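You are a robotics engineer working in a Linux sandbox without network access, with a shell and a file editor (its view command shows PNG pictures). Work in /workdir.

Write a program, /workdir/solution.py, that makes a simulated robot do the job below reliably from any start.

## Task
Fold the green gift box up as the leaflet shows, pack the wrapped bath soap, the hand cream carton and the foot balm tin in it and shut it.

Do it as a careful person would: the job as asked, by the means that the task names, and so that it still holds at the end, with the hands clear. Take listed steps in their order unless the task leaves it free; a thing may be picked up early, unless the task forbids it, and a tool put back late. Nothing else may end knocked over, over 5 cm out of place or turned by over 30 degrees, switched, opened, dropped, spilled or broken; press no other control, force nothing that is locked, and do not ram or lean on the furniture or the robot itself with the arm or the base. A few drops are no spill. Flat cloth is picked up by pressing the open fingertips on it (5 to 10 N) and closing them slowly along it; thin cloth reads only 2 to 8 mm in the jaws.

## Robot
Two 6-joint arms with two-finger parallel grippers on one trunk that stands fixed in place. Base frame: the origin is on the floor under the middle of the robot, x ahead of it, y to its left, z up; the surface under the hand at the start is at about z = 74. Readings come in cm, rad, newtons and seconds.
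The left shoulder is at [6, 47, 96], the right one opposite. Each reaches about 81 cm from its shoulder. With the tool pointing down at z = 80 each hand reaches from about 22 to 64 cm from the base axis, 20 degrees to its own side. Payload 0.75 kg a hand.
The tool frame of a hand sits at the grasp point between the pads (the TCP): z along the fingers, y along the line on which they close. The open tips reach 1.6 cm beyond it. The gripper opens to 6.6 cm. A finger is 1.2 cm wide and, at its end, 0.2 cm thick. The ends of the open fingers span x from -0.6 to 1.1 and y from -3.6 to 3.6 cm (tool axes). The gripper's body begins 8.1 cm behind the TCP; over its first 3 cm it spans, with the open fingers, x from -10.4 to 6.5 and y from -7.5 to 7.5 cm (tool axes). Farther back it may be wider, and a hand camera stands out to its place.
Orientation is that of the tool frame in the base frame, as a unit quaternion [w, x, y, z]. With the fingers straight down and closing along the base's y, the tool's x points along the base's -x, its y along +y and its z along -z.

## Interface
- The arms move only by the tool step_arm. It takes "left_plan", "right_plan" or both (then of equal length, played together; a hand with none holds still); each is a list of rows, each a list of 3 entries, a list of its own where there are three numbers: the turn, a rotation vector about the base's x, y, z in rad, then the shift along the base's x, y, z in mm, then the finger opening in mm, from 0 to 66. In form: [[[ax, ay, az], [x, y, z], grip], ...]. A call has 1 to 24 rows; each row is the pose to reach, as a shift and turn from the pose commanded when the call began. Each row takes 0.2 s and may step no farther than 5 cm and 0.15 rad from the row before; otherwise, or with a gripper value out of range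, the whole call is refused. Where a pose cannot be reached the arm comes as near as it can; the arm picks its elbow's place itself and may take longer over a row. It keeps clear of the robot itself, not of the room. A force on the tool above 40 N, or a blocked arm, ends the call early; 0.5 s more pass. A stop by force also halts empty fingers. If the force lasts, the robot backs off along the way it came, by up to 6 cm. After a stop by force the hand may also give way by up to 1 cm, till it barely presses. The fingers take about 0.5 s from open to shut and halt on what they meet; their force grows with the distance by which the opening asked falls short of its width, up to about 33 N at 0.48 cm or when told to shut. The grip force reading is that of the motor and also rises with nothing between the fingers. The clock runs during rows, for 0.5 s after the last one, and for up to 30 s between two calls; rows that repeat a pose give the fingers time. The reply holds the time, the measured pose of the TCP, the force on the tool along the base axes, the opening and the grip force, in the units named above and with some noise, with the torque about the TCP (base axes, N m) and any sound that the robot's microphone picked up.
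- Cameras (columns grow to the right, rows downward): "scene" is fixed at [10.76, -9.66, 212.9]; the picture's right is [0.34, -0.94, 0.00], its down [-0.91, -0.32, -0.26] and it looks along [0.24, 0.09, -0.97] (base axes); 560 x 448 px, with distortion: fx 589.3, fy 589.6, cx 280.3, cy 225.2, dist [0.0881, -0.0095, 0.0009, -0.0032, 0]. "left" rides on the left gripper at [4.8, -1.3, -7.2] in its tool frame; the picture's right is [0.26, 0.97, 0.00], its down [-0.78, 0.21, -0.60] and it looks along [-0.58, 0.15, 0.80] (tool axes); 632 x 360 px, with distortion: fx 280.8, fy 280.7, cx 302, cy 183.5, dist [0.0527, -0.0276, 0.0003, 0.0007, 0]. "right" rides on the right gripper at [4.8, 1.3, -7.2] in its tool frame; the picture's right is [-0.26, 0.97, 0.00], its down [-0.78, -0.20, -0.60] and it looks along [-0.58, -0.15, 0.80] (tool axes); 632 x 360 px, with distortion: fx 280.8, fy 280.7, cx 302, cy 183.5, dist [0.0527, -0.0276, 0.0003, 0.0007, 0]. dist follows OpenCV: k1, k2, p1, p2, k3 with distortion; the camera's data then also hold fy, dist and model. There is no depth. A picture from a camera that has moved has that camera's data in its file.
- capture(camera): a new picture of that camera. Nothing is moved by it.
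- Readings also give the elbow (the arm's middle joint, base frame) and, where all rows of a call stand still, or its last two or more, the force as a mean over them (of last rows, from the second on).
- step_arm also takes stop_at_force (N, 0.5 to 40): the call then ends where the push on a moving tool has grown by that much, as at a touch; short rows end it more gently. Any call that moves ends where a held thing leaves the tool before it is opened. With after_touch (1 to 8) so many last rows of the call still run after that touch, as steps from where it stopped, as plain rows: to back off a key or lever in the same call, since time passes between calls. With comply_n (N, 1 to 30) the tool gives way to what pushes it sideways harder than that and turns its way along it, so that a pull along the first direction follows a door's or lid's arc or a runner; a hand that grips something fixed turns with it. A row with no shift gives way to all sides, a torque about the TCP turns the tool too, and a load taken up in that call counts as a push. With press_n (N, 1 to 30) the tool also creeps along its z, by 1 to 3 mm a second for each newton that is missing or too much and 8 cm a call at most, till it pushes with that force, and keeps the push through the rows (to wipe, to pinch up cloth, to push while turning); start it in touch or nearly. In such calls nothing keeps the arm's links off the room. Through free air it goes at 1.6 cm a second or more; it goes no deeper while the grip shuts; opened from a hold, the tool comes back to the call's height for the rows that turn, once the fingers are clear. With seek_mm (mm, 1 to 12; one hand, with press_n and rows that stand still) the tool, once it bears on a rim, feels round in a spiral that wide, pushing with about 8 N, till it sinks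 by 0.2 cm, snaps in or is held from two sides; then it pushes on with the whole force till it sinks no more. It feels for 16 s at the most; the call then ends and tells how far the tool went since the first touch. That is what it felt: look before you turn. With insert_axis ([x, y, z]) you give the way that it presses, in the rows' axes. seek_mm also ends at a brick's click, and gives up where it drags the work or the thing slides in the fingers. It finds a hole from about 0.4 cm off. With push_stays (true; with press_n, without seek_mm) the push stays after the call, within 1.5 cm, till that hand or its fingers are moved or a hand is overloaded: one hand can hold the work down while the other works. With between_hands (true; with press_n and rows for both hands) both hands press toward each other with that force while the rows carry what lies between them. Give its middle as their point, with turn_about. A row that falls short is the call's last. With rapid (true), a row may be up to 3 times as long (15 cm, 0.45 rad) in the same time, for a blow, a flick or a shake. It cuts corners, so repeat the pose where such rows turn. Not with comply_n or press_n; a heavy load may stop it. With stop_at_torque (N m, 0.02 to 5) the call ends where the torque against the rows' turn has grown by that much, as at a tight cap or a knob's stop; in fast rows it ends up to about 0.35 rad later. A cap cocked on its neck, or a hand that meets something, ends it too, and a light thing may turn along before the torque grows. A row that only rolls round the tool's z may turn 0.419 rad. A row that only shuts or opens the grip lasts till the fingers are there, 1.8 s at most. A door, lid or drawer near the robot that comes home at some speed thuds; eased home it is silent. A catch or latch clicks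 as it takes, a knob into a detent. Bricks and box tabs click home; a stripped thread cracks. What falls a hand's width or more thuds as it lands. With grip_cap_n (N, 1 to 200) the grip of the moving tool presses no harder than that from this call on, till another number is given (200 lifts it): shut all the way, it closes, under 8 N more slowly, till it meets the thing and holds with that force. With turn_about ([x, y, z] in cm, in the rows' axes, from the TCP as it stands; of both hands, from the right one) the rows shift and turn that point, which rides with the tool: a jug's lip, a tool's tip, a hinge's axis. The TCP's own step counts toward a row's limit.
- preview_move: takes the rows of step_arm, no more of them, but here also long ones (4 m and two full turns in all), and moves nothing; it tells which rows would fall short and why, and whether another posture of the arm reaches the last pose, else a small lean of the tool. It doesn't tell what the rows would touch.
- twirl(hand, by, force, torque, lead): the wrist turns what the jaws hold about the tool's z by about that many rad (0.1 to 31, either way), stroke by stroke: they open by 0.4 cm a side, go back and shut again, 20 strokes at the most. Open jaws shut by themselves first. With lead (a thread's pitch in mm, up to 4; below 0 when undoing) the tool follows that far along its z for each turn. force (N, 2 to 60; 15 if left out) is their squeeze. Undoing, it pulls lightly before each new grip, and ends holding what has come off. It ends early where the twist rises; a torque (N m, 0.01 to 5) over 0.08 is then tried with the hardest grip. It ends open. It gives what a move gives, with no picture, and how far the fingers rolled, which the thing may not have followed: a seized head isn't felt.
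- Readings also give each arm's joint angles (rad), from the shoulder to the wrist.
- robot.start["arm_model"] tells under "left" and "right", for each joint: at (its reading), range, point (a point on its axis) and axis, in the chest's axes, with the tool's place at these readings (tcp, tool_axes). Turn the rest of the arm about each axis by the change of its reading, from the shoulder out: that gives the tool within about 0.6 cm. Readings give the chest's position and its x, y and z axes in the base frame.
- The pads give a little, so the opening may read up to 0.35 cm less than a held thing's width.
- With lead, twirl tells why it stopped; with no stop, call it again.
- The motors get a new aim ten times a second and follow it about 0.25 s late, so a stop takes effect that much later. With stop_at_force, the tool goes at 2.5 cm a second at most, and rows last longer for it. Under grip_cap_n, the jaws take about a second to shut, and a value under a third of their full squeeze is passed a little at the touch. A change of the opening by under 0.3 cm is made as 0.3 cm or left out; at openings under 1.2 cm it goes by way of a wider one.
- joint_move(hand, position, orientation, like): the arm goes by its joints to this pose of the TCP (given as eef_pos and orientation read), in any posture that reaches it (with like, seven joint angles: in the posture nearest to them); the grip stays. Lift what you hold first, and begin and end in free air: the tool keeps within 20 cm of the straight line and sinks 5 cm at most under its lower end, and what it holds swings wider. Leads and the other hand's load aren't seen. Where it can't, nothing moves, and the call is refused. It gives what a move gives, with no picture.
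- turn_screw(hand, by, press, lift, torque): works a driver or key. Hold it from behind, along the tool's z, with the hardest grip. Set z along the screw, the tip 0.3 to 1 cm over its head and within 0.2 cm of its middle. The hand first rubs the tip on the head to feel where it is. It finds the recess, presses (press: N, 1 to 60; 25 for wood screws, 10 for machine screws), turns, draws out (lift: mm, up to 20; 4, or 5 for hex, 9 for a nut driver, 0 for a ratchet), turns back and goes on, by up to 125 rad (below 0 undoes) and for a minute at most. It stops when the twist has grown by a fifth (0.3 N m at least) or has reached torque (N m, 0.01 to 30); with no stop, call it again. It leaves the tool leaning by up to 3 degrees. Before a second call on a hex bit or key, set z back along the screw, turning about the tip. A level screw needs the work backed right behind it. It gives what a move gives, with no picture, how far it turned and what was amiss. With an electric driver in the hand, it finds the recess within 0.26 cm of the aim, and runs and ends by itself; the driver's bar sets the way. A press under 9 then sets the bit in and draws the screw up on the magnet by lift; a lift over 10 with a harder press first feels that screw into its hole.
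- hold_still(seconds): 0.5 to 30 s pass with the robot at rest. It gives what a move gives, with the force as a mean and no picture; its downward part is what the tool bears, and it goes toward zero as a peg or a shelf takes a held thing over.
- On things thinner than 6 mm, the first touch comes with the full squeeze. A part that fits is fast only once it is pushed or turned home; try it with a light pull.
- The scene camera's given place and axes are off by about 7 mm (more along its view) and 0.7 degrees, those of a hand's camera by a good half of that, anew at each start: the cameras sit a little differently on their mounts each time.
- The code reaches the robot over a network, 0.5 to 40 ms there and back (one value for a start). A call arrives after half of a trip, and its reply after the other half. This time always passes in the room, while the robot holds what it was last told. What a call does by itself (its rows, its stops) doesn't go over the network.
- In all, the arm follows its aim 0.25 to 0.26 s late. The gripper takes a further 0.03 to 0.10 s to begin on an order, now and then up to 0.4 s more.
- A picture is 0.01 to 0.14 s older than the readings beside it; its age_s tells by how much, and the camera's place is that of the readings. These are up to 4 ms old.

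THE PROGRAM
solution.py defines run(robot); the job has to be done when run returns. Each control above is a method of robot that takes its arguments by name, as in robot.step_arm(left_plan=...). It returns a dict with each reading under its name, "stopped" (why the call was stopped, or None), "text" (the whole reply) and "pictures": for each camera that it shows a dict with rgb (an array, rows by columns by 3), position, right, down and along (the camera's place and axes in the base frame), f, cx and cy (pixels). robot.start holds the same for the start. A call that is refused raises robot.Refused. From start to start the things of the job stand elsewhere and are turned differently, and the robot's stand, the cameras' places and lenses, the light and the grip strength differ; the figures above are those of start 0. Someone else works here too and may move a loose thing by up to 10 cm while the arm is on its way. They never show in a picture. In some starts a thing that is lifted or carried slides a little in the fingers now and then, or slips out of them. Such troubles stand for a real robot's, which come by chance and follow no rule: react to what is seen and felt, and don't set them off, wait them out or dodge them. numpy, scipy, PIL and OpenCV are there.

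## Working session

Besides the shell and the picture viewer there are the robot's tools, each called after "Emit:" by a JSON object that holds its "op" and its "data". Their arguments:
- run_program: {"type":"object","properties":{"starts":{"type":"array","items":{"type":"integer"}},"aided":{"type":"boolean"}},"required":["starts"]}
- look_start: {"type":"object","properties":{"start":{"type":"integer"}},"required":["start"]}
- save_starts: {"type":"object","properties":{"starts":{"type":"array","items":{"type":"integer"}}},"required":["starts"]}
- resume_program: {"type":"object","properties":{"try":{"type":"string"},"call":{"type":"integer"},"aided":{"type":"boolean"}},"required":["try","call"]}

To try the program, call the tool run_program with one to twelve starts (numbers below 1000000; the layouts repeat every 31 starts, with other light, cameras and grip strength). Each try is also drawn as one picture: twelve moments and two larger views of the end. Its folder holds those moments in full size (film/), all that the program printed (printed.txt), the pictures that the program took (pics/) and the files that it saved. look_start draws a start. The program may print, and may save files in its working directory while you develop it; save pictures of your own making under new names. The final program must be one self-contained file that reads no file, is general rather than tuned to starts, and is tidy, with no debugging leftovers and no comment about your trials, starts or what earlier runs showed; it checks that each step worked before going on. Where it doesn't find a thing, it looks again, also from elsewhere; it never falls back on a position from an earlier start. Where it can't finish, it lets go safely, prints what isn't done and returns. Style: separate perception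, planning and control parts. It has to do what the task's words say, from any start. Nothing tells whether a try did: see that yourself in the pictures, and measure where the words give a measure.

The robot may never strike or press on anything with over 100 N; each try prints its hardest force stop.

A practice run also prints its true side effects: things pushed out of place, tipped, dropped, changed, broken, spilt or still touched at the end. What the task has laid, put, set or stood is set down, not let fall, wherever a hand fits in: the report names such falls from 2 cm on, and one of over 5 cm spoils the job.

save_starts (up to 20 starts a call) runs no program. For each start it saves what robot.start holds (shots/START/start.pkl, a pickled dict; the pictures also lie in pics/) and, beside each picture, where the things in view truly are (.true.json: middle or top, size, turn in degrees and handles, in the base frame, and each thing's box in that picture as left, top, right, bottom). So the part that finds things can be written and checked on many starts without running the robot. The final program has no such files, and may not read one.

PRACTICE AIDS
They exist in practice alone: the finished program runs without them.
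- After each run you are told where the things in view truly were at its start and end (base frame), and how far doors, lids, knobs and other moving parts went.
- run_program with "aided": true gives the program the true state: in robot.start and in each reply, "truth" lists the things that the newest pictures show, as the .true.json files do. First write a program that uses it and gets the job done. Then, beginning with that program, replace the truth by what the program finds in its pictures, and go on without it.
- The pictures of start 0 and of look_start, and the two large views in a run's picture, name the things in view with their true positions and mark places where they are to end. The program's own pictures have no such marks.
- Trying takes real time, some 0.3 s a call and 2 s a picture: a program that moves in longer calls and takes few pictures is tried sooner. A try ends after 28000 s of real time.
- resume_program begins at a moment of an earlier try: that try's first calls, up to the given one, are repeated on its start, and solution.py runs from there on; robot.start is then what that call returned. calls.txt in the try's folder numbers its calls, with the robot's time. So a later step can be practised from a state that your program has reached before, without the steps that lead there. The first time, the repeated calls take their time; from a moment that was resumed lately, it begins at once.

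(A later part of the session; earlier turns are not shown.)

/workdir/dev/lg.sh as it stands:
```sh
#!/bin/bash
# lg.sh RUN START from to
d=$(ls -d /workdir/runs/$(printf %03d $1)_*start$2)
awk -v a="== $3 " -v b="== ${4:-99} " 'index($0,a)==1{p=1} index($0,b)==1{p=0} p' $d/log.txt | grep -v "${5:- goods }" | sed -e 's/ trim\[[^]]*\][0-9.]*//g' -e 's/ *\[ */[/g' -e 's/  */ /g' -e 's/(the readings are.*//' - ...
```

Emit:
{"op": "run_program", "data": {"starts": [366,348,343,341,345,347,350,352], "aided": true}}

```text
start 366: the program ran to its end; ended at 322 s after 165 calls; force stops 0; side effects: none; picture: runs/103_start366/film.png
truly, at the start (base frame, cm): green gift box middle [34.4, 21.1, 74.1], turned 48.0 degrees; wrapped bath soap middle [43.8, -4.2, 75.1], turned -27.0 degrees; green gift box inside top [34.2, 21.3, 74.3], turned 48.0 degrees; hand cream carton middle [55.9, -20.6, 75.1], turned 92.0 degrees; foot balm tin middle [53.4, 2.3, 75.1], turned -116.0 degrees; green gift box right side middle [42.6, 30.3, 74.1], turned to 0.0 degrees (shut 90.0, open 0.0); green gift box right front ear middle [51.0, 22.7, 74.1], turned to -0.0 degrees (shut 90.0, open 0.0); green gift box right back ear middle [34.3, 37.8, 74.1], turned to 0.0 degrees (shut 90.0, open 0.0); green gift box front wall middle [42.8, 13.5, 74.1], turned to -0.0 degrees (shut 90.0, open 0.0); leaflet middle [66.1, 36.0, 87.3], turned -53.0 degrees; green gift box wall top middle [45.0, 11.5, 74.1], turned to -0.0 degrees (shut 90.0, open 0.0); green gift box back wall middle [26.0, 28.7, 74.1], turned to -0.0 degrees (shut 90.0, open 0.0); green gift box inner wall middle [47.2, 9.6, 74.1], turned to -0.0 degrees (shut 90.0, open 0.0); green gift box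 left side middle [26.1, 12.0, 74.1], turned to 0.0 degrees (shut 90.0, open 0.0); green gift box right lid wing middle [25.3, 44.6, 74.1], turned to 0.0 degrees (shut 90.0, open 0.0); green gift box left front ear middle [34.5, 4.5, 74.1], turned to -0.0 degrees (shut 90.0, open 0.0)
truly, at the end (base frame, cm): green gift box middle [33.3, 24.7, 74.1], turned 56.0 degrees; wrapped bath soap middle [43.8, -4.2, 75.1], turned -27.0 degrees; green gift box inside top [33.1, 24.8, 74.3], turned 56.0 degrees; hand cream carton middle [55.9, -20.6, 75.1], turned 92.0 degrees; foot balm tin middle [53.4, 2.3, 75.1], turned -116.0 degrees; green gift box left side middle [26.7, 14.8, 75.5], turned to 30.6 degrees (shut 90.0, open 0.0); green gift box left front ear middle [36.0, 8.5, 75.5], turned to -0.0 degrees (shut 90.0, open 0.0); green gift box left back ear middle [17.3, 21.1, 75.5], turned to -0.3 degrees (shut 90.0, open 0.0); green gift box front wall middle [42.7, 18.4, 74.2], turned to 0.2 degrees (shut 90.0, open 0.0); green gift box back wall middle [23.9, 31.0, 74.2], turned to 0.1 degrees (shut 90.0, open 0.0); green gift box wall top middle [45.2, 16.8, 74.2], turned to -0.1 degrees (shut 90.0, open 0.0); green gift box inner wall middle [47.6, 15.1, 74.2], turned to -0.1 degrees (shut 90.0, open 0.0); green gift box left lid wing middle [8.3, 27.8, 74.2], turned to 0.5 degrees (shut 90.0, open 0.0); green gift box right side middle [40.1, 35.0, 74.2], turned to 0.2 degrees (shut 90.0, open 0.0); green gift box lid middle [14.9, 37.0, 74.2], turned to -0.1 degrees (shut 90.0, open 0.0); green gift box right front ear middle [49.5, 28.7, 74.2], turned to 0.1 degrees (shut 90.0, open 0.0)
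truly, parts that move: green gift box right side turns from 90 (shut) to 0 (open) degrees: 0 at the start, 0 to 0.2 on the way, 0.2 at the end; green gift box right front ear turns from 90 (shut) to 0 (open) degrees: -0 at the start, -0 to 0.2 on the way, 0.1 at the end; green gift box right back ear turns from 90 (shut) to 0 (open) degrees: 0 at the start, 0 to 0.1 on the way, 0.1 at the end; green gift box front wall turns from 90 (shut) to 0 (open) degrees: -0 at the start, -0 to 0.3 on the way, 0.2 at the end; green gift box wall top turns from 90 (shut) to 0 (open) degrees: -0 at the start, -0.1 to -0 on the way, -0.1 at the end; green gift box back wall turns from 90 (shut) to 0 (open) degrees: -0 at the start, -0 to 0.4 on the way, 0.1 at the end; green gift box inner wall turns from 90 (shut) to 0 (open) degrees: -0 at the start, -0.1 to -0 on the way, -0.1 at the end; green gift box left side turns from 90 (shut) to 0 (open) degrees: 0 at the start, 0 to 61.4 on the way, 30.6 at the end
2 FAILED Trouble('the left side does not stay up')
#165 [179s] ls=31

start 348: the program ran to its end; ended at 1217 s after 749 calls; force stops 1, the hardest at 45 N; side effects: none; picture: runs/103_start348/film.png
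truly, at the start (base frame, cm): green gift box middle [27.5, 19.8, 74.1], turned 26.0 degrees; green gift box inside top [27.4, 19.9, 74.3], turned 26.0 degrees; hand cream carton middle [33.0, -6.4, 75.1], turned -1.0 degrees; foot balm tin middle [45.3, -5.1, 75.1], turned -60.0 degrees; green gift box inner wall middle [34.9, 4.2, 74.1], turned to -0.0 degrees (shut 90.0, open 0.0); green gift box wall top middle [33.7, 6.9, 74.1], turned to -0.0 degrees (shut 90.0, open 0.0); green gift box right side middle [38.6, 25.1, 74.1], turned to 0.0 degrees (shut 90.0, open 0.0); green gift box left front ear middle [21.3, 4.3, 74.1], turned to -0.0 degrees (shut 90.0, open 0.0); green gift box front wall middle [32.4, 9.6, 74.1], turned to -0.0 degrees (shut 90.0, open 0.0); green gift box right front ear middle [43.4, 15.0, 74.1], turned to -0.0 degrees (shut 90.0, open 0.0); leaflet middle [60.9, 27.7, 87.3], turned -86.0 degrees; green gift box right back ear middle [33.7, 35.3, 74.1], turned to 0.0 degrees (shut 90.0, open 0.0); green gift box back wall middle [22.6, 30.0, 74.1], turned to -0.0 degrees (shut 90.0, open 0.0); green gift box right lid wing middle [27.9, 44.9, 74.1], turned to 0.0 degrees (shut 90.0, open 0.0); green gift box lid middle [17.9, 39.7, 74.1], turned to 0.0 degrees (shut 90.0, open 0.0)
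truly, at the end (base frame, cm): green gift box middle [37.9, -2.4, 74.1], turned 10.0 degrees; wrapped bath soap middle [40.8, -5.5, 75.4], turned 100.0 degrees; foot balm tin middle [38.6, 2.5, 75.4], turned -136.0 degrees; leaflet middle [60.9, 27.7, 87.3], turned -86.0 degrees; green gift box wall top middle [39.4, -10.7, 79.5], turned to 87.7 degrees (shut 90.0, open 0.0); green gift box front wall middle [39.4, -11.0, 76.8], turned to 89.5 degrees (shut 90.0, open 0.0); green gift box inner wall middle [39.3, -10.3, 76.9], turned to 91.5 degrees (shut 90.0, open 0.0); green gift box lid flap middle [39.2, -9.8, 76.6], turned to 85.3 degrees (shut 90.0, open 0.0); green gift box right front ear middle [46.0, -9.4, 76.8], turned to 89.6 degrees (shut 90.0, open 0.0); green gift box back wall middle [36.3, 6.2, 76.8], turned to 87.8 degrees (shut 90.0, open 0.0); green gift box right back ear middle [43.0, 7.0, 76.8], turned to 89.6 degrees (shut 90.0, open 0.0)
truly, parts that move: green gift box inner wall turns from 90 (shut) to 0 (open) degrees: -0 at the start, -0.1 to 111.2 on the way, 91.5 at the end; green gift box wall top turns from 90 (shut) to 0 (open) degrees: -0 at the start, -0.1 to 88.4 on the way, 87.7 at the end; green gift box right side turns from 90 (shut) to 0 (open) degrees: 0 at the start, -0.2 to 147.4 on the way, 89.7 at the end; green gift box left front ear turns from 90 (shut) to 0 (open) degrees: -0 at the start, -14.7 to 158.2 on the way, 89.6 at the end; green gift box front wall turns from 90 (shut) to 0 (open) degrees: -0 at the start, -0.1 to 90.5 on the way, 89.5 at the end; green gift box right front ear turns from 90 (shut) to 0 (open) degrees: -0 at the start, -35.4 to 157.2 on the way, 89.6 at the end; green gift box right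 back ear turns from 90 (shut) to 0 (open) degrees: 0 at the start, -35.4 to 157.7 on the way, 89.6 at the end; green gift box back wall turns from 90 (shut) to 0 (open) degrees: -0 at the start, -1.8 to 90.5 on the way, 87.8 at the end
2 Trying again: no hand can get at the box there.
3 Trying again: a move was stopped: stopped in row 9 (right hand): the force on the tool passed its limit at 45 
3 Trying again: a move was stopped: out of reach.
3 Trying again: a move was stopped: out of reach.
3 Trying again: a move was stopped: out of reach.
#749 [604s] bw=88 fw=90 iw=92 lbe=90 lfe=90 llw=90 ls=90 l=94 lf=85 rbe=90 rfe=90 rlw=92 rs=90 wt=88

start 343: the program ran to its end; ended at 1154 s after 709 calls; force stops 2, the hardest at 40 N; side effects: none; picture: runs/103_start343/film.png
truly, at the start (base frame, cm): green gift box middle [47.3, 13.9, 74.1], turned -14.0 degrees; wrapped bath soap middle [66.0, -12.6, 75.1], turned -178.0 degrees; green gift box inside top [47.4, 14.0, 74.3], turned -14.0 degrees; hand cream carton middle [42.0, -30.0, 75.1], turned -179.0 degrees; foot balm tin middle [48.8, -15.0, 75.1], turned -153.0 degrees; green gift box inner wall middle [43.1, -2.9, 74.1], turned to -0.0 degrees (shut 90.0, open 0.0); green gift box left side middle [35.4, 16.9, 74.1], turned to 0.0 degrees (shut 90.0, open 0.0); green gift box left front ear middle [32.6, 6.0, 74.1], turned to -0.0 degrees (shut 90.0, open 0.0); green gift box wall top middle [43.8, 0.0, 74.1], turned to -0.0 degrees (shut 90.0, open 0.0); green gift box front wall middle [44.5, 2.9, 74.1], turned to -0.0 degrees (shut 90.0, open 0.0); green gift box left back ear middle [38.2, 27.8, 74.1], turned to 0.0 degrees (shut 90.0, open 0.0); green gift box back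 wall middle [50.1, 24.8, 74.1], turned to -0.0 degrees (shut 90.0, open 0.0); green gift box right front ear middle [56.5, -0.1, 74.1], turned to -0.0 degrees (shut 90.0, open 0.0); green gift box right side middle [59.3, 10.8, 74.1], turned to 0.0 degrees (shut 90.0, open 0.0); green gift box left lid wing middle [41.9, 38.4, 74.1], turned to 0.0 degrees (shut 90.0, open 0.0); green gift box right back ear middle [62.0, 21.7, 74.1], turned to 0.0 degrees (shut 90.0, open 0.0)
truly, at the end (base frame, cm): green gift box middle [34.4, 1.1, 74.1], turned -8.0 degrees; wrapped bath soap middle [36.8, -2.9, 75.4], turned 82.0 degrees; foot balm tin middle [37.0, 5.1, 75.4], turned 73.0 degrees; green gift box back wall middle [35.6, 9.8, 76.8], turned to 87.7 degrees (shut 90.0, open 0.0); green gift box wall top middle [33.3, -7.2, 79.5], turned to 87.4 degrees (shut 90.0, open 0.0); green gift box front wall middle [33.3, -7.5, 76.8], turned to 89.5 degrees (shut 90.0, open 0.0); green gift box right front ear middle [40.0, -8.1, 76.8], turned to 89.6 degrees (shut 90.0, open 0.0); green gift box right back ear middle [42.2, 8.5, 76.8], turned to 89.5 degrees (shut 90.0, open 0.0); green gift box inner wall middle [33.3, -6.8, 76.9], turned to 91.8 degrees (shut 90.0, open 0.0); green gift box lid flap middle [33.4, -6.4, 76.8], turned to 85.9 degrees (shut 90.0, open 0.0)
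truly, parts that move: green gift box inner wall turns from 90 (shut) to 0 (open) degrees: -0 at the start, -0.1 to 110.6 on the way, 91.8 at the end; green gift box left side turns from 90 (shut) to 0 (open) degrees: 0 at the start, 0 to 147.1 on the way, 89.7 at the end; green gift box left front ear turns from 90 (shut) to 0 (open) degrees: -0 at the start, -27.9 to 161.8 on the way, 89.6 at the end; green gift box wall top turns from 90 (shut) to 0 (open) degrees: -0 at the start, -0.2 to 87.4 on the way, 87.4 at the end; green gift box front wall turns from 90 (shut) to 0 (open) degrees: -0 at the start, -0.1 to 90.6 on the way, 89.5 at the end; green gift box left back ear turns from 90 (shut) to 0 (open) degrees: 0 at the start, -27.9 to 160.4 on the way, 90.3 at the end; green gift box back wall turns from 90 (shut) to 0 (open) degrees: -0 at the start, -1 to 90.5 on the way, 87.7 at the end; green gift box right front ear turns from 90 (shut) to 0 (open) degrees: -0 at the start, -36.1 to 157.6 on the way, 89.6 at the end
2 Trying again: a move was stopped: out of reach.
2 Trying again: a move was stopped: stopped in row 14 (left hand): the force on the tool passed its limit at 40 
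3 Trying again: a move was stopped: stopped in row 11 (left hand): the force on the tool passed its limit at 40 
13 Trying again: a move was stopped: out of reach.
13 Trying again: a move was stopped: out of reach.
#709 [570s] bw=88 fw=90 iw=92 lbe=90 lfe=90 llw=89 ls=90 l=94 lf=86 rbe=90 rfe=90 rlw=90 rs=90 wt=87

start 341: the program ran to its end; ended at 1284 s after 769 calls; force stops 3, the hardest at 40 N; side effects: gb box lid is still touched; picture: runs/103_start341/film.png
truly, at the start (base frame, cm): green gift box middle [40.7, 4.2, 74.1], turned 21.0 degrees; wrapped bath soap middle [64.0, -24.0, 75.1], turned 92.0 degrees; green gift box inside top [40.6, 4.4, 74.3], turned 21.0 degrees; hand cream carton middle [50.7, -21.6, 75.1], turned 21.0 degrees; foot balm tin middle [45.2, -30.0, 75.1], turned -66.0 degrees; green gift box left side middle [29.2, -0.2, 74.1], turned to 0.0 degrees (shut 90.0, open 0.0); green gift box back wall middle [36.6, 14.8, 74.1], turned to -0.0 degrees (shut 90.0, open 0.0); green gift box left back ear middle [25.2, 10.3, 74.1], turned to 0.0 degrees (shut 90.0, open 0.0); green gift box front wall middle [44.8, -6.3, 74.1], turned to -0.0 degrees (shut 90.0, open 0.0); green gift box left front ear middle [33.3, -10.7, 74.1], turned to -0.0 degrees (shut 90.0, open 0.0); green gift box wall top middle [45.8, -9.1, 74.1], turned to -0.0 degrees (shut 90.0, open 0.0); green gift box right side middle [52.2, 8.7, 74.1], turned to 0.0 degrees (shut 90.0, open 0.0); green gift box right back ear middle [48.1, 19.2, 74.1], turned to 0.0 degrees (shut 90.0, open 0.0); green gift box inner wall middle [46.9, -11.9, 74.1], turned to -0.0 degrees (shut 90.0, open 0.0); green gift box lid middle [32.7, 24.9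, 74.1], turned to -0.0 degrees (shut 90.0, open 0.0); green gift box left lid wing middle [22.1, 21.1, 74.1], turned to 0.0 degrees (shut 90.0, open 0.0)
truly, at the end (base frame, cm): green gift box middle [37.0, -2.9, 74.1], turned -12.0 degrees; wrapped bath soap middle [38.8, -7.2, 75.4], turned 77.0 degrees; green gift box inside top [37.0, -2.8, 74.3], turned -12.0 degrees; hand cream carton middle [32.9, -4.6, 75.4], turned 77.0 degrees; foot balm tin middle [40.1, 0.7, 75.4], turned -123.0 degrees; green gift box back wall middle [38.8, 5.5, 76.8], turned to 90.5 degrees (shut 90.0, open 0.0); green gift box wall top middle [35.2, -11.1, 79.5], turned to 88.7 degrees (shut 90.0, open 0.0); green gift box lid middle [37.7, 0.3, 85.6], turned to 40.1 degrees (shut 90.0, open 0.0); green gift box front wall middle [35.1, -11.4, 76.8], turned to 89.5 degrees (shut 90.0, open 0.0); green gift box right back ear middle [45.4, 3.7, 76.8], turned to 90.1 degrees (shut 90.0, open 0.0); green gift box inner wall middle [35.3, -10.7, 76.9], turned to 90.5 degrees (shut 90.0, open 0.0); green gift box right lid wing middle [46.2, -3.4, 84.6], turned to 91.6 degrees (shut 90.0, open 0.0); green gift box lid flap middle [36.1, -6.8, 90.8], turned to 76.2 degrees (shut 90.0, open 0.0); green gift box left lid wing middle [27.8, 0.7, 84.6], turned to 75.7 degrees (shut 90.0, open 0.0); green gift box right side middle [46.4, -5.0, 76.8], turned to 89.2 degrees (shut 90.0, open 0.0); green gift box left side middle [27.5, -0.9, 76.8], turned to 89.1 degrees (shut 90.0, open 0.0)
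truly, parts that move: green gift box left side turns from 90 (shut) to 0 (open) degrees: 0 at the start, 0 to 140.9 on the way, 89.1 at the end; green gift box back wall turns from 90 (shut) to 0 (open) degrees: -0 at the start, -1.3 to 90.5 on the way, 90.5 at the end; green gift box left back ear turns from 90 (shut) to 0 (open) degrees: 0 at the start, -1.4 to 159.9 on the way, 90.2 at the end; green gift box front wall turns from 90 (shut) to 0 (open) degrees: -0 at the start, -0.1 to 90.6 on the way, 89.5 at the end; green gift box left front ear turns from 90 (shut) to 0 (open) degrees: -0 at the start, -12.9 to 160.3 on the way, 89.6 at the end; green gift box wall top turns from 90 (shut) to 0 (open) degrees: -0 at the start, -0.1 to 88.8 on the way, 88.7 at the end; green gift box right side turns from 90 (shut) to 0 (open) degrees: 0 at the start, 0 to 147.1 on the way, 89.2 at the end; green gift box right back ear turns from 90 (shut) to 0 (open) degrees: 0 at the start, -27.9 to 156.5 on the way, 90.1 at the end
9 Trying again: a move was stopped: stopped in row 9 (left hand): the force on the tool passed its limit at 40 N
11 Trying again: a move was stopped: stopped in row 10 (left hand): the force on the tool passed its limit at 40 
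17 Trying again: the lid does not go down.
17 Trying again: a move was stopped: stopped in row 12 (left hand): the force on the tool passed its limit at 40 
17 Trying again: the flap does not hang where it can be tucked in.
17 Trying again: the flap does not hang where it can be tucked in.
17 Trying again: the flap does not hang where it can be tucked in.
17 FAILED Setback('the flap does not hang where it can be tucked in')
#769 [641s] bw=90 fw=90 iw=90 lbe=90 lfe=90 llw=76 ls=89 l=40 lf=76 rbe=90 rfe=90 rlw=92 rs=89 wt=89

start 345: the program ran to its end; ended at 1110 s after 622 calls; force stops 1, the hardest at 40 N; side effects: none; picture: runs/103_start345/film.png
truly, at the start (base frame, cm): green gift box middle [42.7, 12.9, 74.1], turned 13.0 degrees; wrapped bath soap middle [57.4, -27.0, 75.1], turned 100.0 degrees; green gift box inside top [42.7, 13.0, 74.3], turned 13.0 degrees; hand cream carton middle [37.3, -25.2, 75.1], turned -78.0 degrees; foot balm tin middle [57.9, -15.3, 75.1], turned 105.0 degrees; green gift box left side middle [30.7, 10.0, 74.1], turned to 0.0 degrees (shut 90.0, open 0.0); green gift box left front ear middle [33.3, -0.9, 74.1], turned to -0.0 degrees (shut 90.0, open 0.0); green gift box front wall middle [45.3, 1.8, 74.1], turned to -0.0 degrees (shut 90.0, open 0.0); green gift box wall top middle [46.0, -1.1, 74.1], turned to -0.0 degrees (shut 90.0, open 0.0); green gift box left back ear middle [28.2, 21.0, 74.1], turned to 0.0 degrees (shut 90.0, open 0.0); green gift box inner wall middle [46.6, -3.9, 74.1], turned to -0.0 degrees (shut 90.0, open 0.0); green gift box back wall middle [40.1, 23.9, 74.1], turned to -0.0 degrees (shut 90.0, open 0.0); green gift box right side middle [54.7, 15.7,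 74.1], turned to 0.0 degrees (shut 90.0, open 0.0); green gift box right front ear middle [57.2, 4.7, 74.1], turned to -0.0 degrees (shut 90.0, open 0.0); green gift box left lid wing middle [26.6, 32.2, 74.1], turned to 0.0 degrees (shut 90.0, open 0.0); green gift box right back ear middle [52.1, 26.6, 74.1], turned to 0.0 degrees (shut 90.0, open 0.0)
truly, at the end (base frame, cm): green gift box middle [36.5, 1.8, 74.1], turned -8.0 degrees; wrapped bath soap middle [38.7, -0.4, 75.4], turned -98.0 degrees; foot balm tin middle [38.8, 6.4, 75.4], turned 172.0 degrees; green gift box back wall middle [37.8, 10.5, 76.8], turned to 87.6 degrees (shut 90.0, open 0.0); green gift box wall top middle [35.3, -6.4, 79.5], turned to 86.9 degrees (shut 90.0, open 0.0); green gift box front wall middle [35.3, -6.8, 76.8], turned to 89.5 degrees (shut 90.0, open 0.0); green gift box right back ear middle [44.4, 9.1, 76.8], turned to 89.5 degrees (shut 90.0, open 0.0); green gift box right front ear middle [42.0, -7.4, 76.8], turned to 89.6 degrees (shut 90.0, open 0.0); green gift box inner wall middle [35.4, -6.1, 76.9], turned to 92.3 degrees (shut 90.0, open 0.0); green gift box lid flap middle [35.5, -5.6, 77.4], turned to 87.9 degrees (shut 90.0, open 0.0)
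truly, parts that move: green gift box left side turns from 90 (shut) to 0 (open) degrees: 0 at the start, 0 to 144.5 on the way, 89.5 at the end; green gift box left front ear turns from 90 (shut) to 0 (open) degrees: -0 at the start, -24.7 to 160.4 on the way, 89.6 at the end; green gift box front wall turns from 90 (shut) to 0 (open) degrees: -0 at the start, -0.1 to 90.5 on the way, 89.5 at the end; green gift box wall top turns from 90 (shut) to 0 (open) degrees: -0 at the start, -0.1 to 87 on the way, 86.9 at the end; green gift box left back ear turns from 90 (shut) to 0 (open) degrees: 0 at the start, -24.7 to 160 on the way, 89.5 at the end; green gift box inner wall turns from 90 (shut) to 0 (open) degrees: -0 at the start, -0.1 to 109.9 on the way, 92.3 at the end; green gift box back wall turns from 90 (shut) to 0 (open) degrees: -0 at the start, -1 to 90.5 on the way, 87.6 at the end; green gift box right side turns from 90 (shut) to 0 (open) degrees: 0 at the start, 0 to 144.9 on the way, 89.5 at the end
3 Trying again: a move was stopped: stopped in row 6 (left hand): the force on the tool passed its limit at 40 N
#622 [564s] bw=88 fw=90 iw=92 lbe=90 lfe=90 llw=90 ls=90 l=92 lf=88 rbe=90 rfe=90 rlw=92 rs=90 wt=87

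start 347: the program ran to its end; ended at 1157 s after 688 calls; force stops 1, the hardest at 42 N; side effects: none; picture: runs/103_start347/film.png
truly, at the start (base frame, cm): green gift box middle [40.2, 26.2, 74.1], turned 16.0 degrees; wrapped bath soap middle [45.4, -5.7, 75.1], turned 22.0 degrees; green gift box inside top [40.2, 26.3, 74.3], turned 16.0 degrees; hand cream carton middle [28.1, -1.1, 75.1], turned 148.0 degrees; foot balm tin middle [34.6, -12.2, 75.1], turned 27.0 degrees; green gift box left side middle [28.4, 22.8, 74.1], turned to 0.0 degrees (shut 90.0, open 0.0); green gift box left back ear middle [25.3, 33.7, 74.1], turned to 0.0 degrees (shut 90.0, open 0.0); green gift box left front ear middle [31.4, 12.0, 74.1], turned to -0.0 degrees (shut 90.0, open 0.0); green gift box back wall middle [37.2, 37.1, 74.1], turned to -0.0 degrees (shut 90.0, open 0.0); green gift box front wall middle [43.3, 15.2, 74.1], turned to -0.0 degrees (shut 90.0, open 0.0); green gift box wall top middle [44.1, 12.4, 74.1], turned to -0.0 degrees (shut 90.0, open 0.0); green gift box inner wall middle [44.9, 9.5, 74.1], turned to -0.0 degrees (shut 90.0, open 0.0); green gift box right side middle [52.1, 29.5, 74.1], turned to 0.0 degrees (shut 90.0, open 0.0); green gift box right back ear middle [49.0, 40.3, 74.1], turned to 0.0 degrees (shut 90.0, open 0.0); green gift box right front ear middle [55.1, 18.6, 74.1], turned to -0.0 degrees (shut 90.0, open 0.0); green gift box left lid wing middle [23.3, 44.8, 74.1], turned to 0.0 degrees (shut 90.0, open 0.0)
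truly, at the end (base frame, cm): green gift box middle [34.9, 2.6, 74.1], turned -7.0 degrees; wrapped bath soap middle [37.0, -1.1, 75.4], turned 83.0 degrees; green gift box inside top [35.0, 2.7, 74.3], turned -7.0 degrees; hand cream carton middle [31.2, 2.4, 75.4], turned 84.0 degrees; foot balm tin middle [55.8, -23.9, 75.1], turned -87.0 degrees; green gift box wall top middle [33.9, -5.7, 79.5], turned to 85.1 degrees (shut 90.0, open 0.0); green gift box left front ear middle [27.2, -4.9, 76.9], turned to 89.6 degrees (shut 90.0, open 0.0); green gift box inner wall middle [34.0, -5.4, 76.9], turned to 94.1 degrees (shut 90.0, open 0.0); green gift box front wall middle [33.9, -6.1, 76.8], turned to 89.5 degrees (shut 90.0, open 0.0); green gift box left side middle [25.3, 3.7, 76.8], turned to 88.9 degrees (shut 90.0, open 0.0); green gift box right front ear middle [40.7, -6.5, 76.9], turned to 89.6 degrees (shut 90.0, open 0.0); green gift box left back ear middle [29.2, 11.7, 76.9], turned to 88.3 degrees (shut 90.0, open 0.0); green gift box right side middle [44.6, 1.4, 76.8], turned to 88.9 degrees (shut 90.0, open 0.0); green gift box right back ear middle [42.7, 10.1, 76.9], turned to 87.6 degrees (shut 90.0, open 0.0); green gift box back wall middle [36.3, 13.6, 75.1], turned to 21.0 degrees (shut 90.0, open 0.0); green gift box lid flap middle [38.4, 31.3, 83.8], turned to 70.8 degrees (shut 90.0, open 0.0)
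truly, parts that move: green gift box left side turns from 90 (shut) to 0 (open) degrees: 0 at the start, 0 to 145.3 on the way, 88.9 at the end; green gift box left back ear turns from 90 (shut) to 0 (open) degrees: 0 at the start, -24.6 to 160.9 on the way, 88.3 at the end; green gift box left front ear turns from 90 (shut) to 0 (open) degrees: -0 at the start, -24.7 to 159.4 on the way, 89.6 at the end; green gift box back wall turns from 90 (shut) to 0 (open) degrees: -0 at the start, -1.2 to 62.9 on the way, 21 at the end; green gift box front wall turns from 90 (shut) to 0 (open) degrees: -0 at the start, -0.1 to 91.6 on the way, 89.5 at the end; green gift box wall top turns from 90 (shut) to 0 (open) degrees: -0 at the start, -0.1 to 85.6 on the way, 85.1 at the end; green gift box inner wall turns from 90 (shut) to 0 (open) degrees: -0 at the start, -0.1 to 120.5 on the way, 94.1 at the end; green gift box right side turns from 90 (shut) to 0 (open) degrees: 0 at the start, 0 to 145.6 on the way, 88.9 at the end
8 Trying again: a move was stopped: stopped in row 3 (right hand): the force on the tool passed its limit at 42 
14 FAILED Trouble('the carton could not be moved')
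#688 [580s] bw=21 fw=90 iw=94 lbe=88 lfe=90 llw=92 ls=89 lf=71 rbe=88 rfe=90 rlw=92 rs=89 wt=85

start 350: the program ran to its end; ended at 1116 s after 667 calls; force stops 4, the hardest at 43 N; side effects: none; picture: runs/103_start350/film.png
truly, at the start (base frame, cm): green gift box middle [42.3, 9.1, 74.1], turned -9.0 degrees; wrapped bath soap middle [57.8, -26.6, 75.1], turned -98.0 degrees; green gift box inside top [42.3, 9.2, 74.3], turned -9.0 degrees; hand cream carton middle [44.4, -17.0, 75.1], turned 7.0 degrees; foot balm tin middle [37.0, -38.7, 75.1], turned -144.0 degrees; green gift box left front ear middle [28.4, -0.1, 74.1], turned to -0.0 degrees (shut 90.0, open 0.0); green gift box left side middle [30.1, 11.0, 74.1], turned to 0.0 degrees (shut 90.0, open 0.0); green gift box front wall middle [40.5, -2.1, 74.1], turned to -0.0 degrees (shut 90.0, open 0.0); green gift box wall top middle [40.0, -5.1, 74.1], turned to -0.0 degrees (shut 90.0, open 0.0); green gift box inner wall middle [39.6, -8.0, 74.1], turned to -0.0 degrees (shut 90.0, open 0.0); green gift box left back ear middle [31.9, 22.1, 74.1], turned to 0.0 degrees (shut 90.0, open 0.0); green gift box back wall middle [44.0, 20.3, 74.1], turned to -0.0 degrees (shut 90.0, open 0.0); green gift box right front ear middle [52.7, -4.0, 74.1], turned to -0.0 degrees (shut 90.0, open 0.0); green gift box right side middle [54.4, 7.1, 74.1], turned to 0.0 degrees (shut 90.0, open 0.0); green gift box left lid wing middle [34.6, 33.0, 74.1], turned to 0.0 degrees (shut 90.0, open 0.0); green gift box right back ear middle [56.2, 18.3, 74.1], turned to 0.0 degrees (shut 90.0, open 0.0)
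truly, at the end (base frame, cm): green gift box middle [36.1, 2.5, 74.1], turned -5.0 degrees; wrapped bath soap middle [38.6, 0.3, 75.4], turned 86.0 degrees; green gift box inside top [36.2, 2.7, 74.3], turned -5.0 degrees; foot balm tin middle [38.4, 7.0, 75.4], turned 166.0 degrees; green gift box back wall middle [36.9, 11.2, 76.8], turned to 87.8 degrees (shut 90.0, open 0.0); green gift box wall top middle [35.4, -5.8, 79.5], turned to 83.4 degrees (shut 90.0, open 0.0); green gift box right back ear middle [43.6, 10.2, 76.8], turned to 89.7 degrees (shut 90.0, open 0.0); green gift box front wall middle [35.4, -6.1, 76.8], turned to 89.5 degrees (shut 90.0, open 0.0); green gift box inner wall middle [35.4, -5.4, 76.9], turned to 95.8 degrees (shut 90.0, open 0.0); green gift box right front ear middle [42.1, -6.4, 76.8], turned to 89.6 degrees (shut 90.0, open 0.0); green gift box lid flap middle [35.5, -5.0, 76.6], turned to 85.3 degrees (shut 90.0, open 0.0)
truly, parts that move: green gift box left front ear turns from 90 (shut) to 0 (open) degrees: -0 at the start, -15.9 to 160 on the way, 89.6 at the end; green gift box left side turns from 90 (shut) to 0 (open) degrees: 0 at the start, 0 to 142 on the way, 89.7 at the end; green gift box front wall turns from 90 (shut) to 0 (open) degrees: -0 at the start, -0.1 to 90.5 on the way, 89.5 at the end; green gift box wall top turns from 90 (shut) to 0 (open) degrees: -0 at the start, -0.1 to 84.1 on the way, 83.4 at the end; green gift box inner wall turns from 90 (shut) to 0 (open) degrees: -0 at the start, -0.1 to 119.1 on the way, 95.8 at the end; green gift box left back ear turns from 90 (shut) to 0 (open) degrees: 0 at the start, -15.8 to 158.6 on the way, 89.7 at the end; green gift box back wall turns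 from 90 (shut) to 0 (open) degrees: -0 at the start, -1.1 to 90.5 on the way, 87.8 at the end; green gift box right front ear turns from 90 (shut) to 0 (open) degrees: -0 at the start, -18.7 to 160.3 on the way, 89.6 at the end
2 Trying again: a move was stopped: stopped in row 6 (left hand): the force on the tool passed its limit at 40 N
3 Trying again: a move was stopped: stopped in row 8 (left hand): the force on the tool passed its limit at 43 N
3 Trying again: a move was stopped: out of reach.
9 Trying again: a move was stopped: stopped in row 14 (left hand): the force on the tool passed its limit at 40 
10 Trying again: a move was stopped: stopped in row 4 (left hand): the force on the tool passed its limit at 40 N
#667 [570s] bw=88 fw=90 iw=96 lbe=90 lfe=90 llw=91 ls=90 l=94 lf=85 rbe=90 rfe=90 rlw=92 rs=90 wt=83

start 352: the program ran to its end; ended at 1124 s after 651 calls; force stops 1, the hardest at 40 N; side effects: none; picture: runs/103_start352/film.png
truly, at the start (base frame, cm): green gift box middle [44.0, 5.3, 74.1], turned -17.0 degrees; wrapped bath soap middle [31.0, -33.9, 75.1], turned -1.0 degrees; green gift box inside top [44.0, 5.5, 74.3], turned -17.0 degrees; hand cream carton middle [45.4, -21.4, 75.1], turned -162.0 degrees; foot balm tin middle [42.1, -38.8, 75.1], turned -55.0 degrees; green gift box left front ear middle [28.9, -1.8, 74.1], turned to -0.0 degrees (shut 90.0, open 0.0); green gift box left side middle [32.2, 8.9, 74.1], turned to 0.0 degrees (shut 90.0, open 0.0); green gift box front wall middle [40.6, -5.5, 74.1], turned to -0.0 degrees (shut 90.0, open 0.0); green gift box wall top middle [39.8, -8.4, 74.1], turned to -0.0 degrees (shut 90.0, open 0.0); green gift box inner wall middle [38.9,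 -11.2, 74.1], turned to -0.0 degrees (shut 90.0, open 0.0); green gift box left back ear middle [35.5, 19.7, 74.1], turned to 0.0 degrees (shut 90.0, open 0.0); green gift box back wall middle [47.3, 16.1, 74.1], turned to -0.0 degrees (shut 90.0, open 0.0); green gift box right front ear middle [52.4, -9.0, 74.1], turned to -0.0 degrees (shut 90.0, open 0.0); green gift box right side middle [55.7, 1.7, 74.1], turned to 0.0 degrees (shut 90.0, open 0.0); green gift box left lid wing middle [39.8, 30.1, 74.1], turned to 0.0 degrees (shut 90.0, open 0.0); green gift box right back ear middle [59.0, 12.5, 74.1], turned to 0.0 degrees (shut 90.0, open 0.0)
truly, at the end (base frame, cm): green gift box middle [37.6, 0.1, 74.1], turned -8.0 degrees; wrapped bath soap middle [39.5, -2.2, 75.4], turned -97.0 degrees; green gift box inside top [37.6, 0.3, 74.3], turned -8.0 degrees; foot balm tin middle [40.1, 4.2, 75.4], turned -85.0 degrees; green gift box wall top middle [36.5, -8.1, 79.5], turned to 85.1 degrees (shut 90.0, open 0.0); green gift box front wall middle [36.5, -8.5, 76.8], turned to 89.5 degrees (shut 90.0, open 0.0); green gift box back wall middle [38.8, 8.8, 76.8], turned to 87.7 degrees (shut 90.0, open 0.0); green gift box inner wall middle [36.6, -7.8, 76.9], turned to 94.1 degrees (shut 90.0, open 0.0); green gift box right front ear middle [43.2, -9.0, 76.8], turned to 89.6 degrees (shut 90.0, open 0.0); green gift box lid flap middle [36.6, -7.3, 76.6], turned to 85.2 degrees (shut 90.0, open 0.0); green gift box right back ear middle [45.4, 7.5, 76.8], turned to 89.7 degrees (shut 90.0, open 0.0)
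truly, parts that move: green gift box left front ear turns from 90 (shut) to 0 (open) degrees: -0 at the start, -22.6 to 159.9 on the way, 89.6 at the end; green gift box left side turns from 90 (shut) to 0 (open) degrees: 0 at the start, 0 to 144.6 on the way, 89.7 at the end; green gift box front wall turns from 90 (shut) to 0 (open) degrees: -0 at the start, -0.1 to 90.5 on the way, 89.5 at the end; green gift box wall top turns from 90 (shut) to 0 (open) degrees: -0 at the start, -0.2 to 90.7 on the way, 85.1 at the end; green gift box inner wall turns from 90 (shut) to 0 (open) degrees: -0 at the start, -0.1 to 110.9 on the way, 94.1 at the end; green gift box left back ear turns from 90 (shut) to 0 (open) degrees: 0 at the start, -22.6 to 161.1 on the way, 89.7 at the end; green gift box back wall turns from 90 (shut) to 0 (open) degrees: -0 at the start, -0.9 to 90.5 on the way, 87.7 at the end; green gift box right front ear turns from 90 (shut) to 0 (open) degrees: -0 at the start, -24.1 to 158 on the way, 89.6 at the end
2 Trying again: a move was stopped: stopped in row 2 (left hand): the held thing left the tool; the commanded po
3 Trying again: a move was stopped: stopped in row 12 (left hand): the force on the tool passed its limit at 40 
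#651 [561s] bw=88 fw=90 iw=94 lbe=90 lfe=90 llw=88 ls=90 l=95 lf=85 rbe=90 rfe=90 rlw=90 rs=90 wt=85
```

```bash
cd /workdir; dev/lg.sh 103 366 0 99 xxxx | tail -50; echo ------; dev/lg.sh 103 347 13 99 xxxx
```

```text
== 0 #0 find the box[0s] 
== 1 #0 measure the box and the goods[3s] 
 #1 calibrate[34.3 22.4 47.1] e[-0.1 1.3 -0.8] w0.010
 #29 calibrate[34.3 22.4 47.1] e[-0.1 1.3 -0.8] w0.010
 #30 goods soap[44. -4.1 152.4]e[0.2 0.1 -0.6] z75.1 t0 tin[53.4 2.1 27.1]e[0. -0.2 -0. ] z75.1 t0 carton[55.3 -20.3 92.6]e[-0.6 0.3 0.6] z75.1 t0
 offsets[1.1 -0.3 0.1 -0.7 -1.2 0.8][0.2 0.2 -0.6 -0.4 1.2 0.4] leaflet[58.5 29.5 37.5] box e[0.1 -0.1 -0.7]
== 2 #31 raise the first side[47s] 
 #32 goods soap:- tin[53.4 2.1 27.1]e[0. -0.2 -0. ] z75.1 t0 carton[55.3 -20.3 93.3]e[-0.6 0.3 1.3] z75.1 t0
 plan Bend ('left side', 'left', -1, 0) 2.7 
 #35 approach l[34.5 20.9 47.4] e[0.1 -0.2 -0.4] ls=1/0 lbe=6/0 lfe=0/-0 w0.001
 #46 bend l[34.5 21.2 47.2] e[0.2 -0.2 -0.4] ls=9/9 lbe=6/0 lfe=1/-0 w0.001
 #58 bend l[34.1 21.8 47.6] e[0.2 -0.2 -0.4] ls=15/16 lbe=6/-1 lfe=1/-0 w0.000
 #67 bend l[34.1 21.9 47.8] e[0.2 -0.2 -0.5] ls=28/27 lbe=6/-1 lfe=0/-0 w0.000
 #77 bend l[34.1 22.3 48.8] e[0.2 -0.2 -0.4] ls=29/29 lbe=6/-0 lfe=0/-0 w0.000
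 #88 bend l[33.9 22.7 49.7] e[0.1 -0.2 -0.5] ls=31/30 lbe=6/-1 lfe=0/-0 w0.000
 #99 bend l[33.9 22.8 50.4] e[0.2 -0.3 -0.4] ls=31/30 lbe=6/-0 lfe=0/-0 w0.000
 #110 bend l[33.7 23.3 51.7] e[0.1 -0.2 -0.5] ls=31/30 lbe=6/-0 lfe=0/-0 w0.000
 #121 bend l[33.6 23.6 52.5] e[0.1 -0.2 -0.4] ls=31/30 lbe=6/-1 lfe=0/-0 w0.001
 #132 bend l[33.6 23.9 53.4] e[0.2 -0.3 -0.4] ls=32/30 lbe=6/-0 lfe=0/-0 w0.000
 #143 bend l[33.5 24. 53.9] e[0.1 -0.2 -0.5] ls=31/30 lbe=6/-1 lfe=0/-0 w0.000
 #154 bend l[33.5 24.2 54.7] e[0.2 -0.3 -0.4] ls=33/32 lbe=6/-1 lfe=0/-0 w0.000
 #165 bend l[33.4 24.5 55.8] e[0.1 -0.2 -0.4] ls=32/31 lbe=6/-0 lfe=0/-0 w0.001
FAILED Trouble('the left side does not stay up')
travel err[0.3 0.5 0.7][-0. 0. -0.1]
#165[179s] ls=31
------
== 13 #591 pack the soap[537s] bw=21 fw=90 iw=94 lbe=88 lfe=90 llw=92 ls=89 lf=71 rbe=88 rfe=90 rlw=92 rs=89 wt=85
 #593 goods soap[63.5 -20.7 177.2]e[-0.7 -0.9 -3.8] z75.1 t0
 #595 goods soap[64.3 -19.8 0.9]e[0.1 -0. -0.1] z75.1 t0
 #605 put r[34.7 2.5 -7.8] e[-0.2 0. -0.9] w0.077
 #617 goods soap[36.8 -1. 81.7]e[-0.2 0.1 -1.3] z75.4 t0
== 14 #617 pack the carton[550s] bw=21 fw=90 iw=94 lbe=88 lfe=90 llw=92 ls=89 lf=71 rbe=88 rfe=90 rlw=92 rs=89 wt=85
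 #619 pack[34.7 2.5 -7.9] e[-0.2 -0.1 -0.9] w0.000
 #620 goods carton[59.4 -12.8 0.2]e[-0.7 -1. -0.8] z75.1 t0 soap[36.8 -1.9 81.8]e[-0.2 -0.8 -1.2] z75.4 t0
 #622 goods carton[59.9 -11.9 0.3]e[-0.2 -0.1 -0.7] z75.1 t0
 #631 goods carton:-
 #632 goods carton[53.1 -17.6 -0.5]e[-0.5 -0.9 -1.5] z75.1 t0
 #634 goods carton[53.5 -16.6 0.9]e[-0.1 0.1 -0.1] z75.1 t0
 #643 put r[34.7 2.5 -7.8] e[-0.2 -0.1 -0.9] w0.000
 #657 goods carton[30.5 -0.6 82.2]e[-0.5 -3.2 -0.8] z75.4 t0
 #660 goods carton[31. 2.3 81.6]e[-0. -0.3 -1.4] z75.4 t0
 #663 goods carton[30.8 2.9 80.9]e[-0.2 0.3 -2.1] z75.4 t0
 #672 put r[34.7 2.5 -7.8] e[-0.2 -0.1 -0.9] w0.000
 #686 goods carton[30.5 -0.6 80.2]e[-0.7 -3. -3.8] z75.4 t0
 #688 goods carton:-
FAILED Trouble('the carton could not be moved')
travel err[0.4 0.6 0.9][-0.1 0.1 -0.2]
#688[580s] bw=21 fw=90 iw=94 lbe=88 lfe=90 llw=92 ls=89 lf=71 rbe=88 rfe=90 rlw=92 rs=89 wt=85
```

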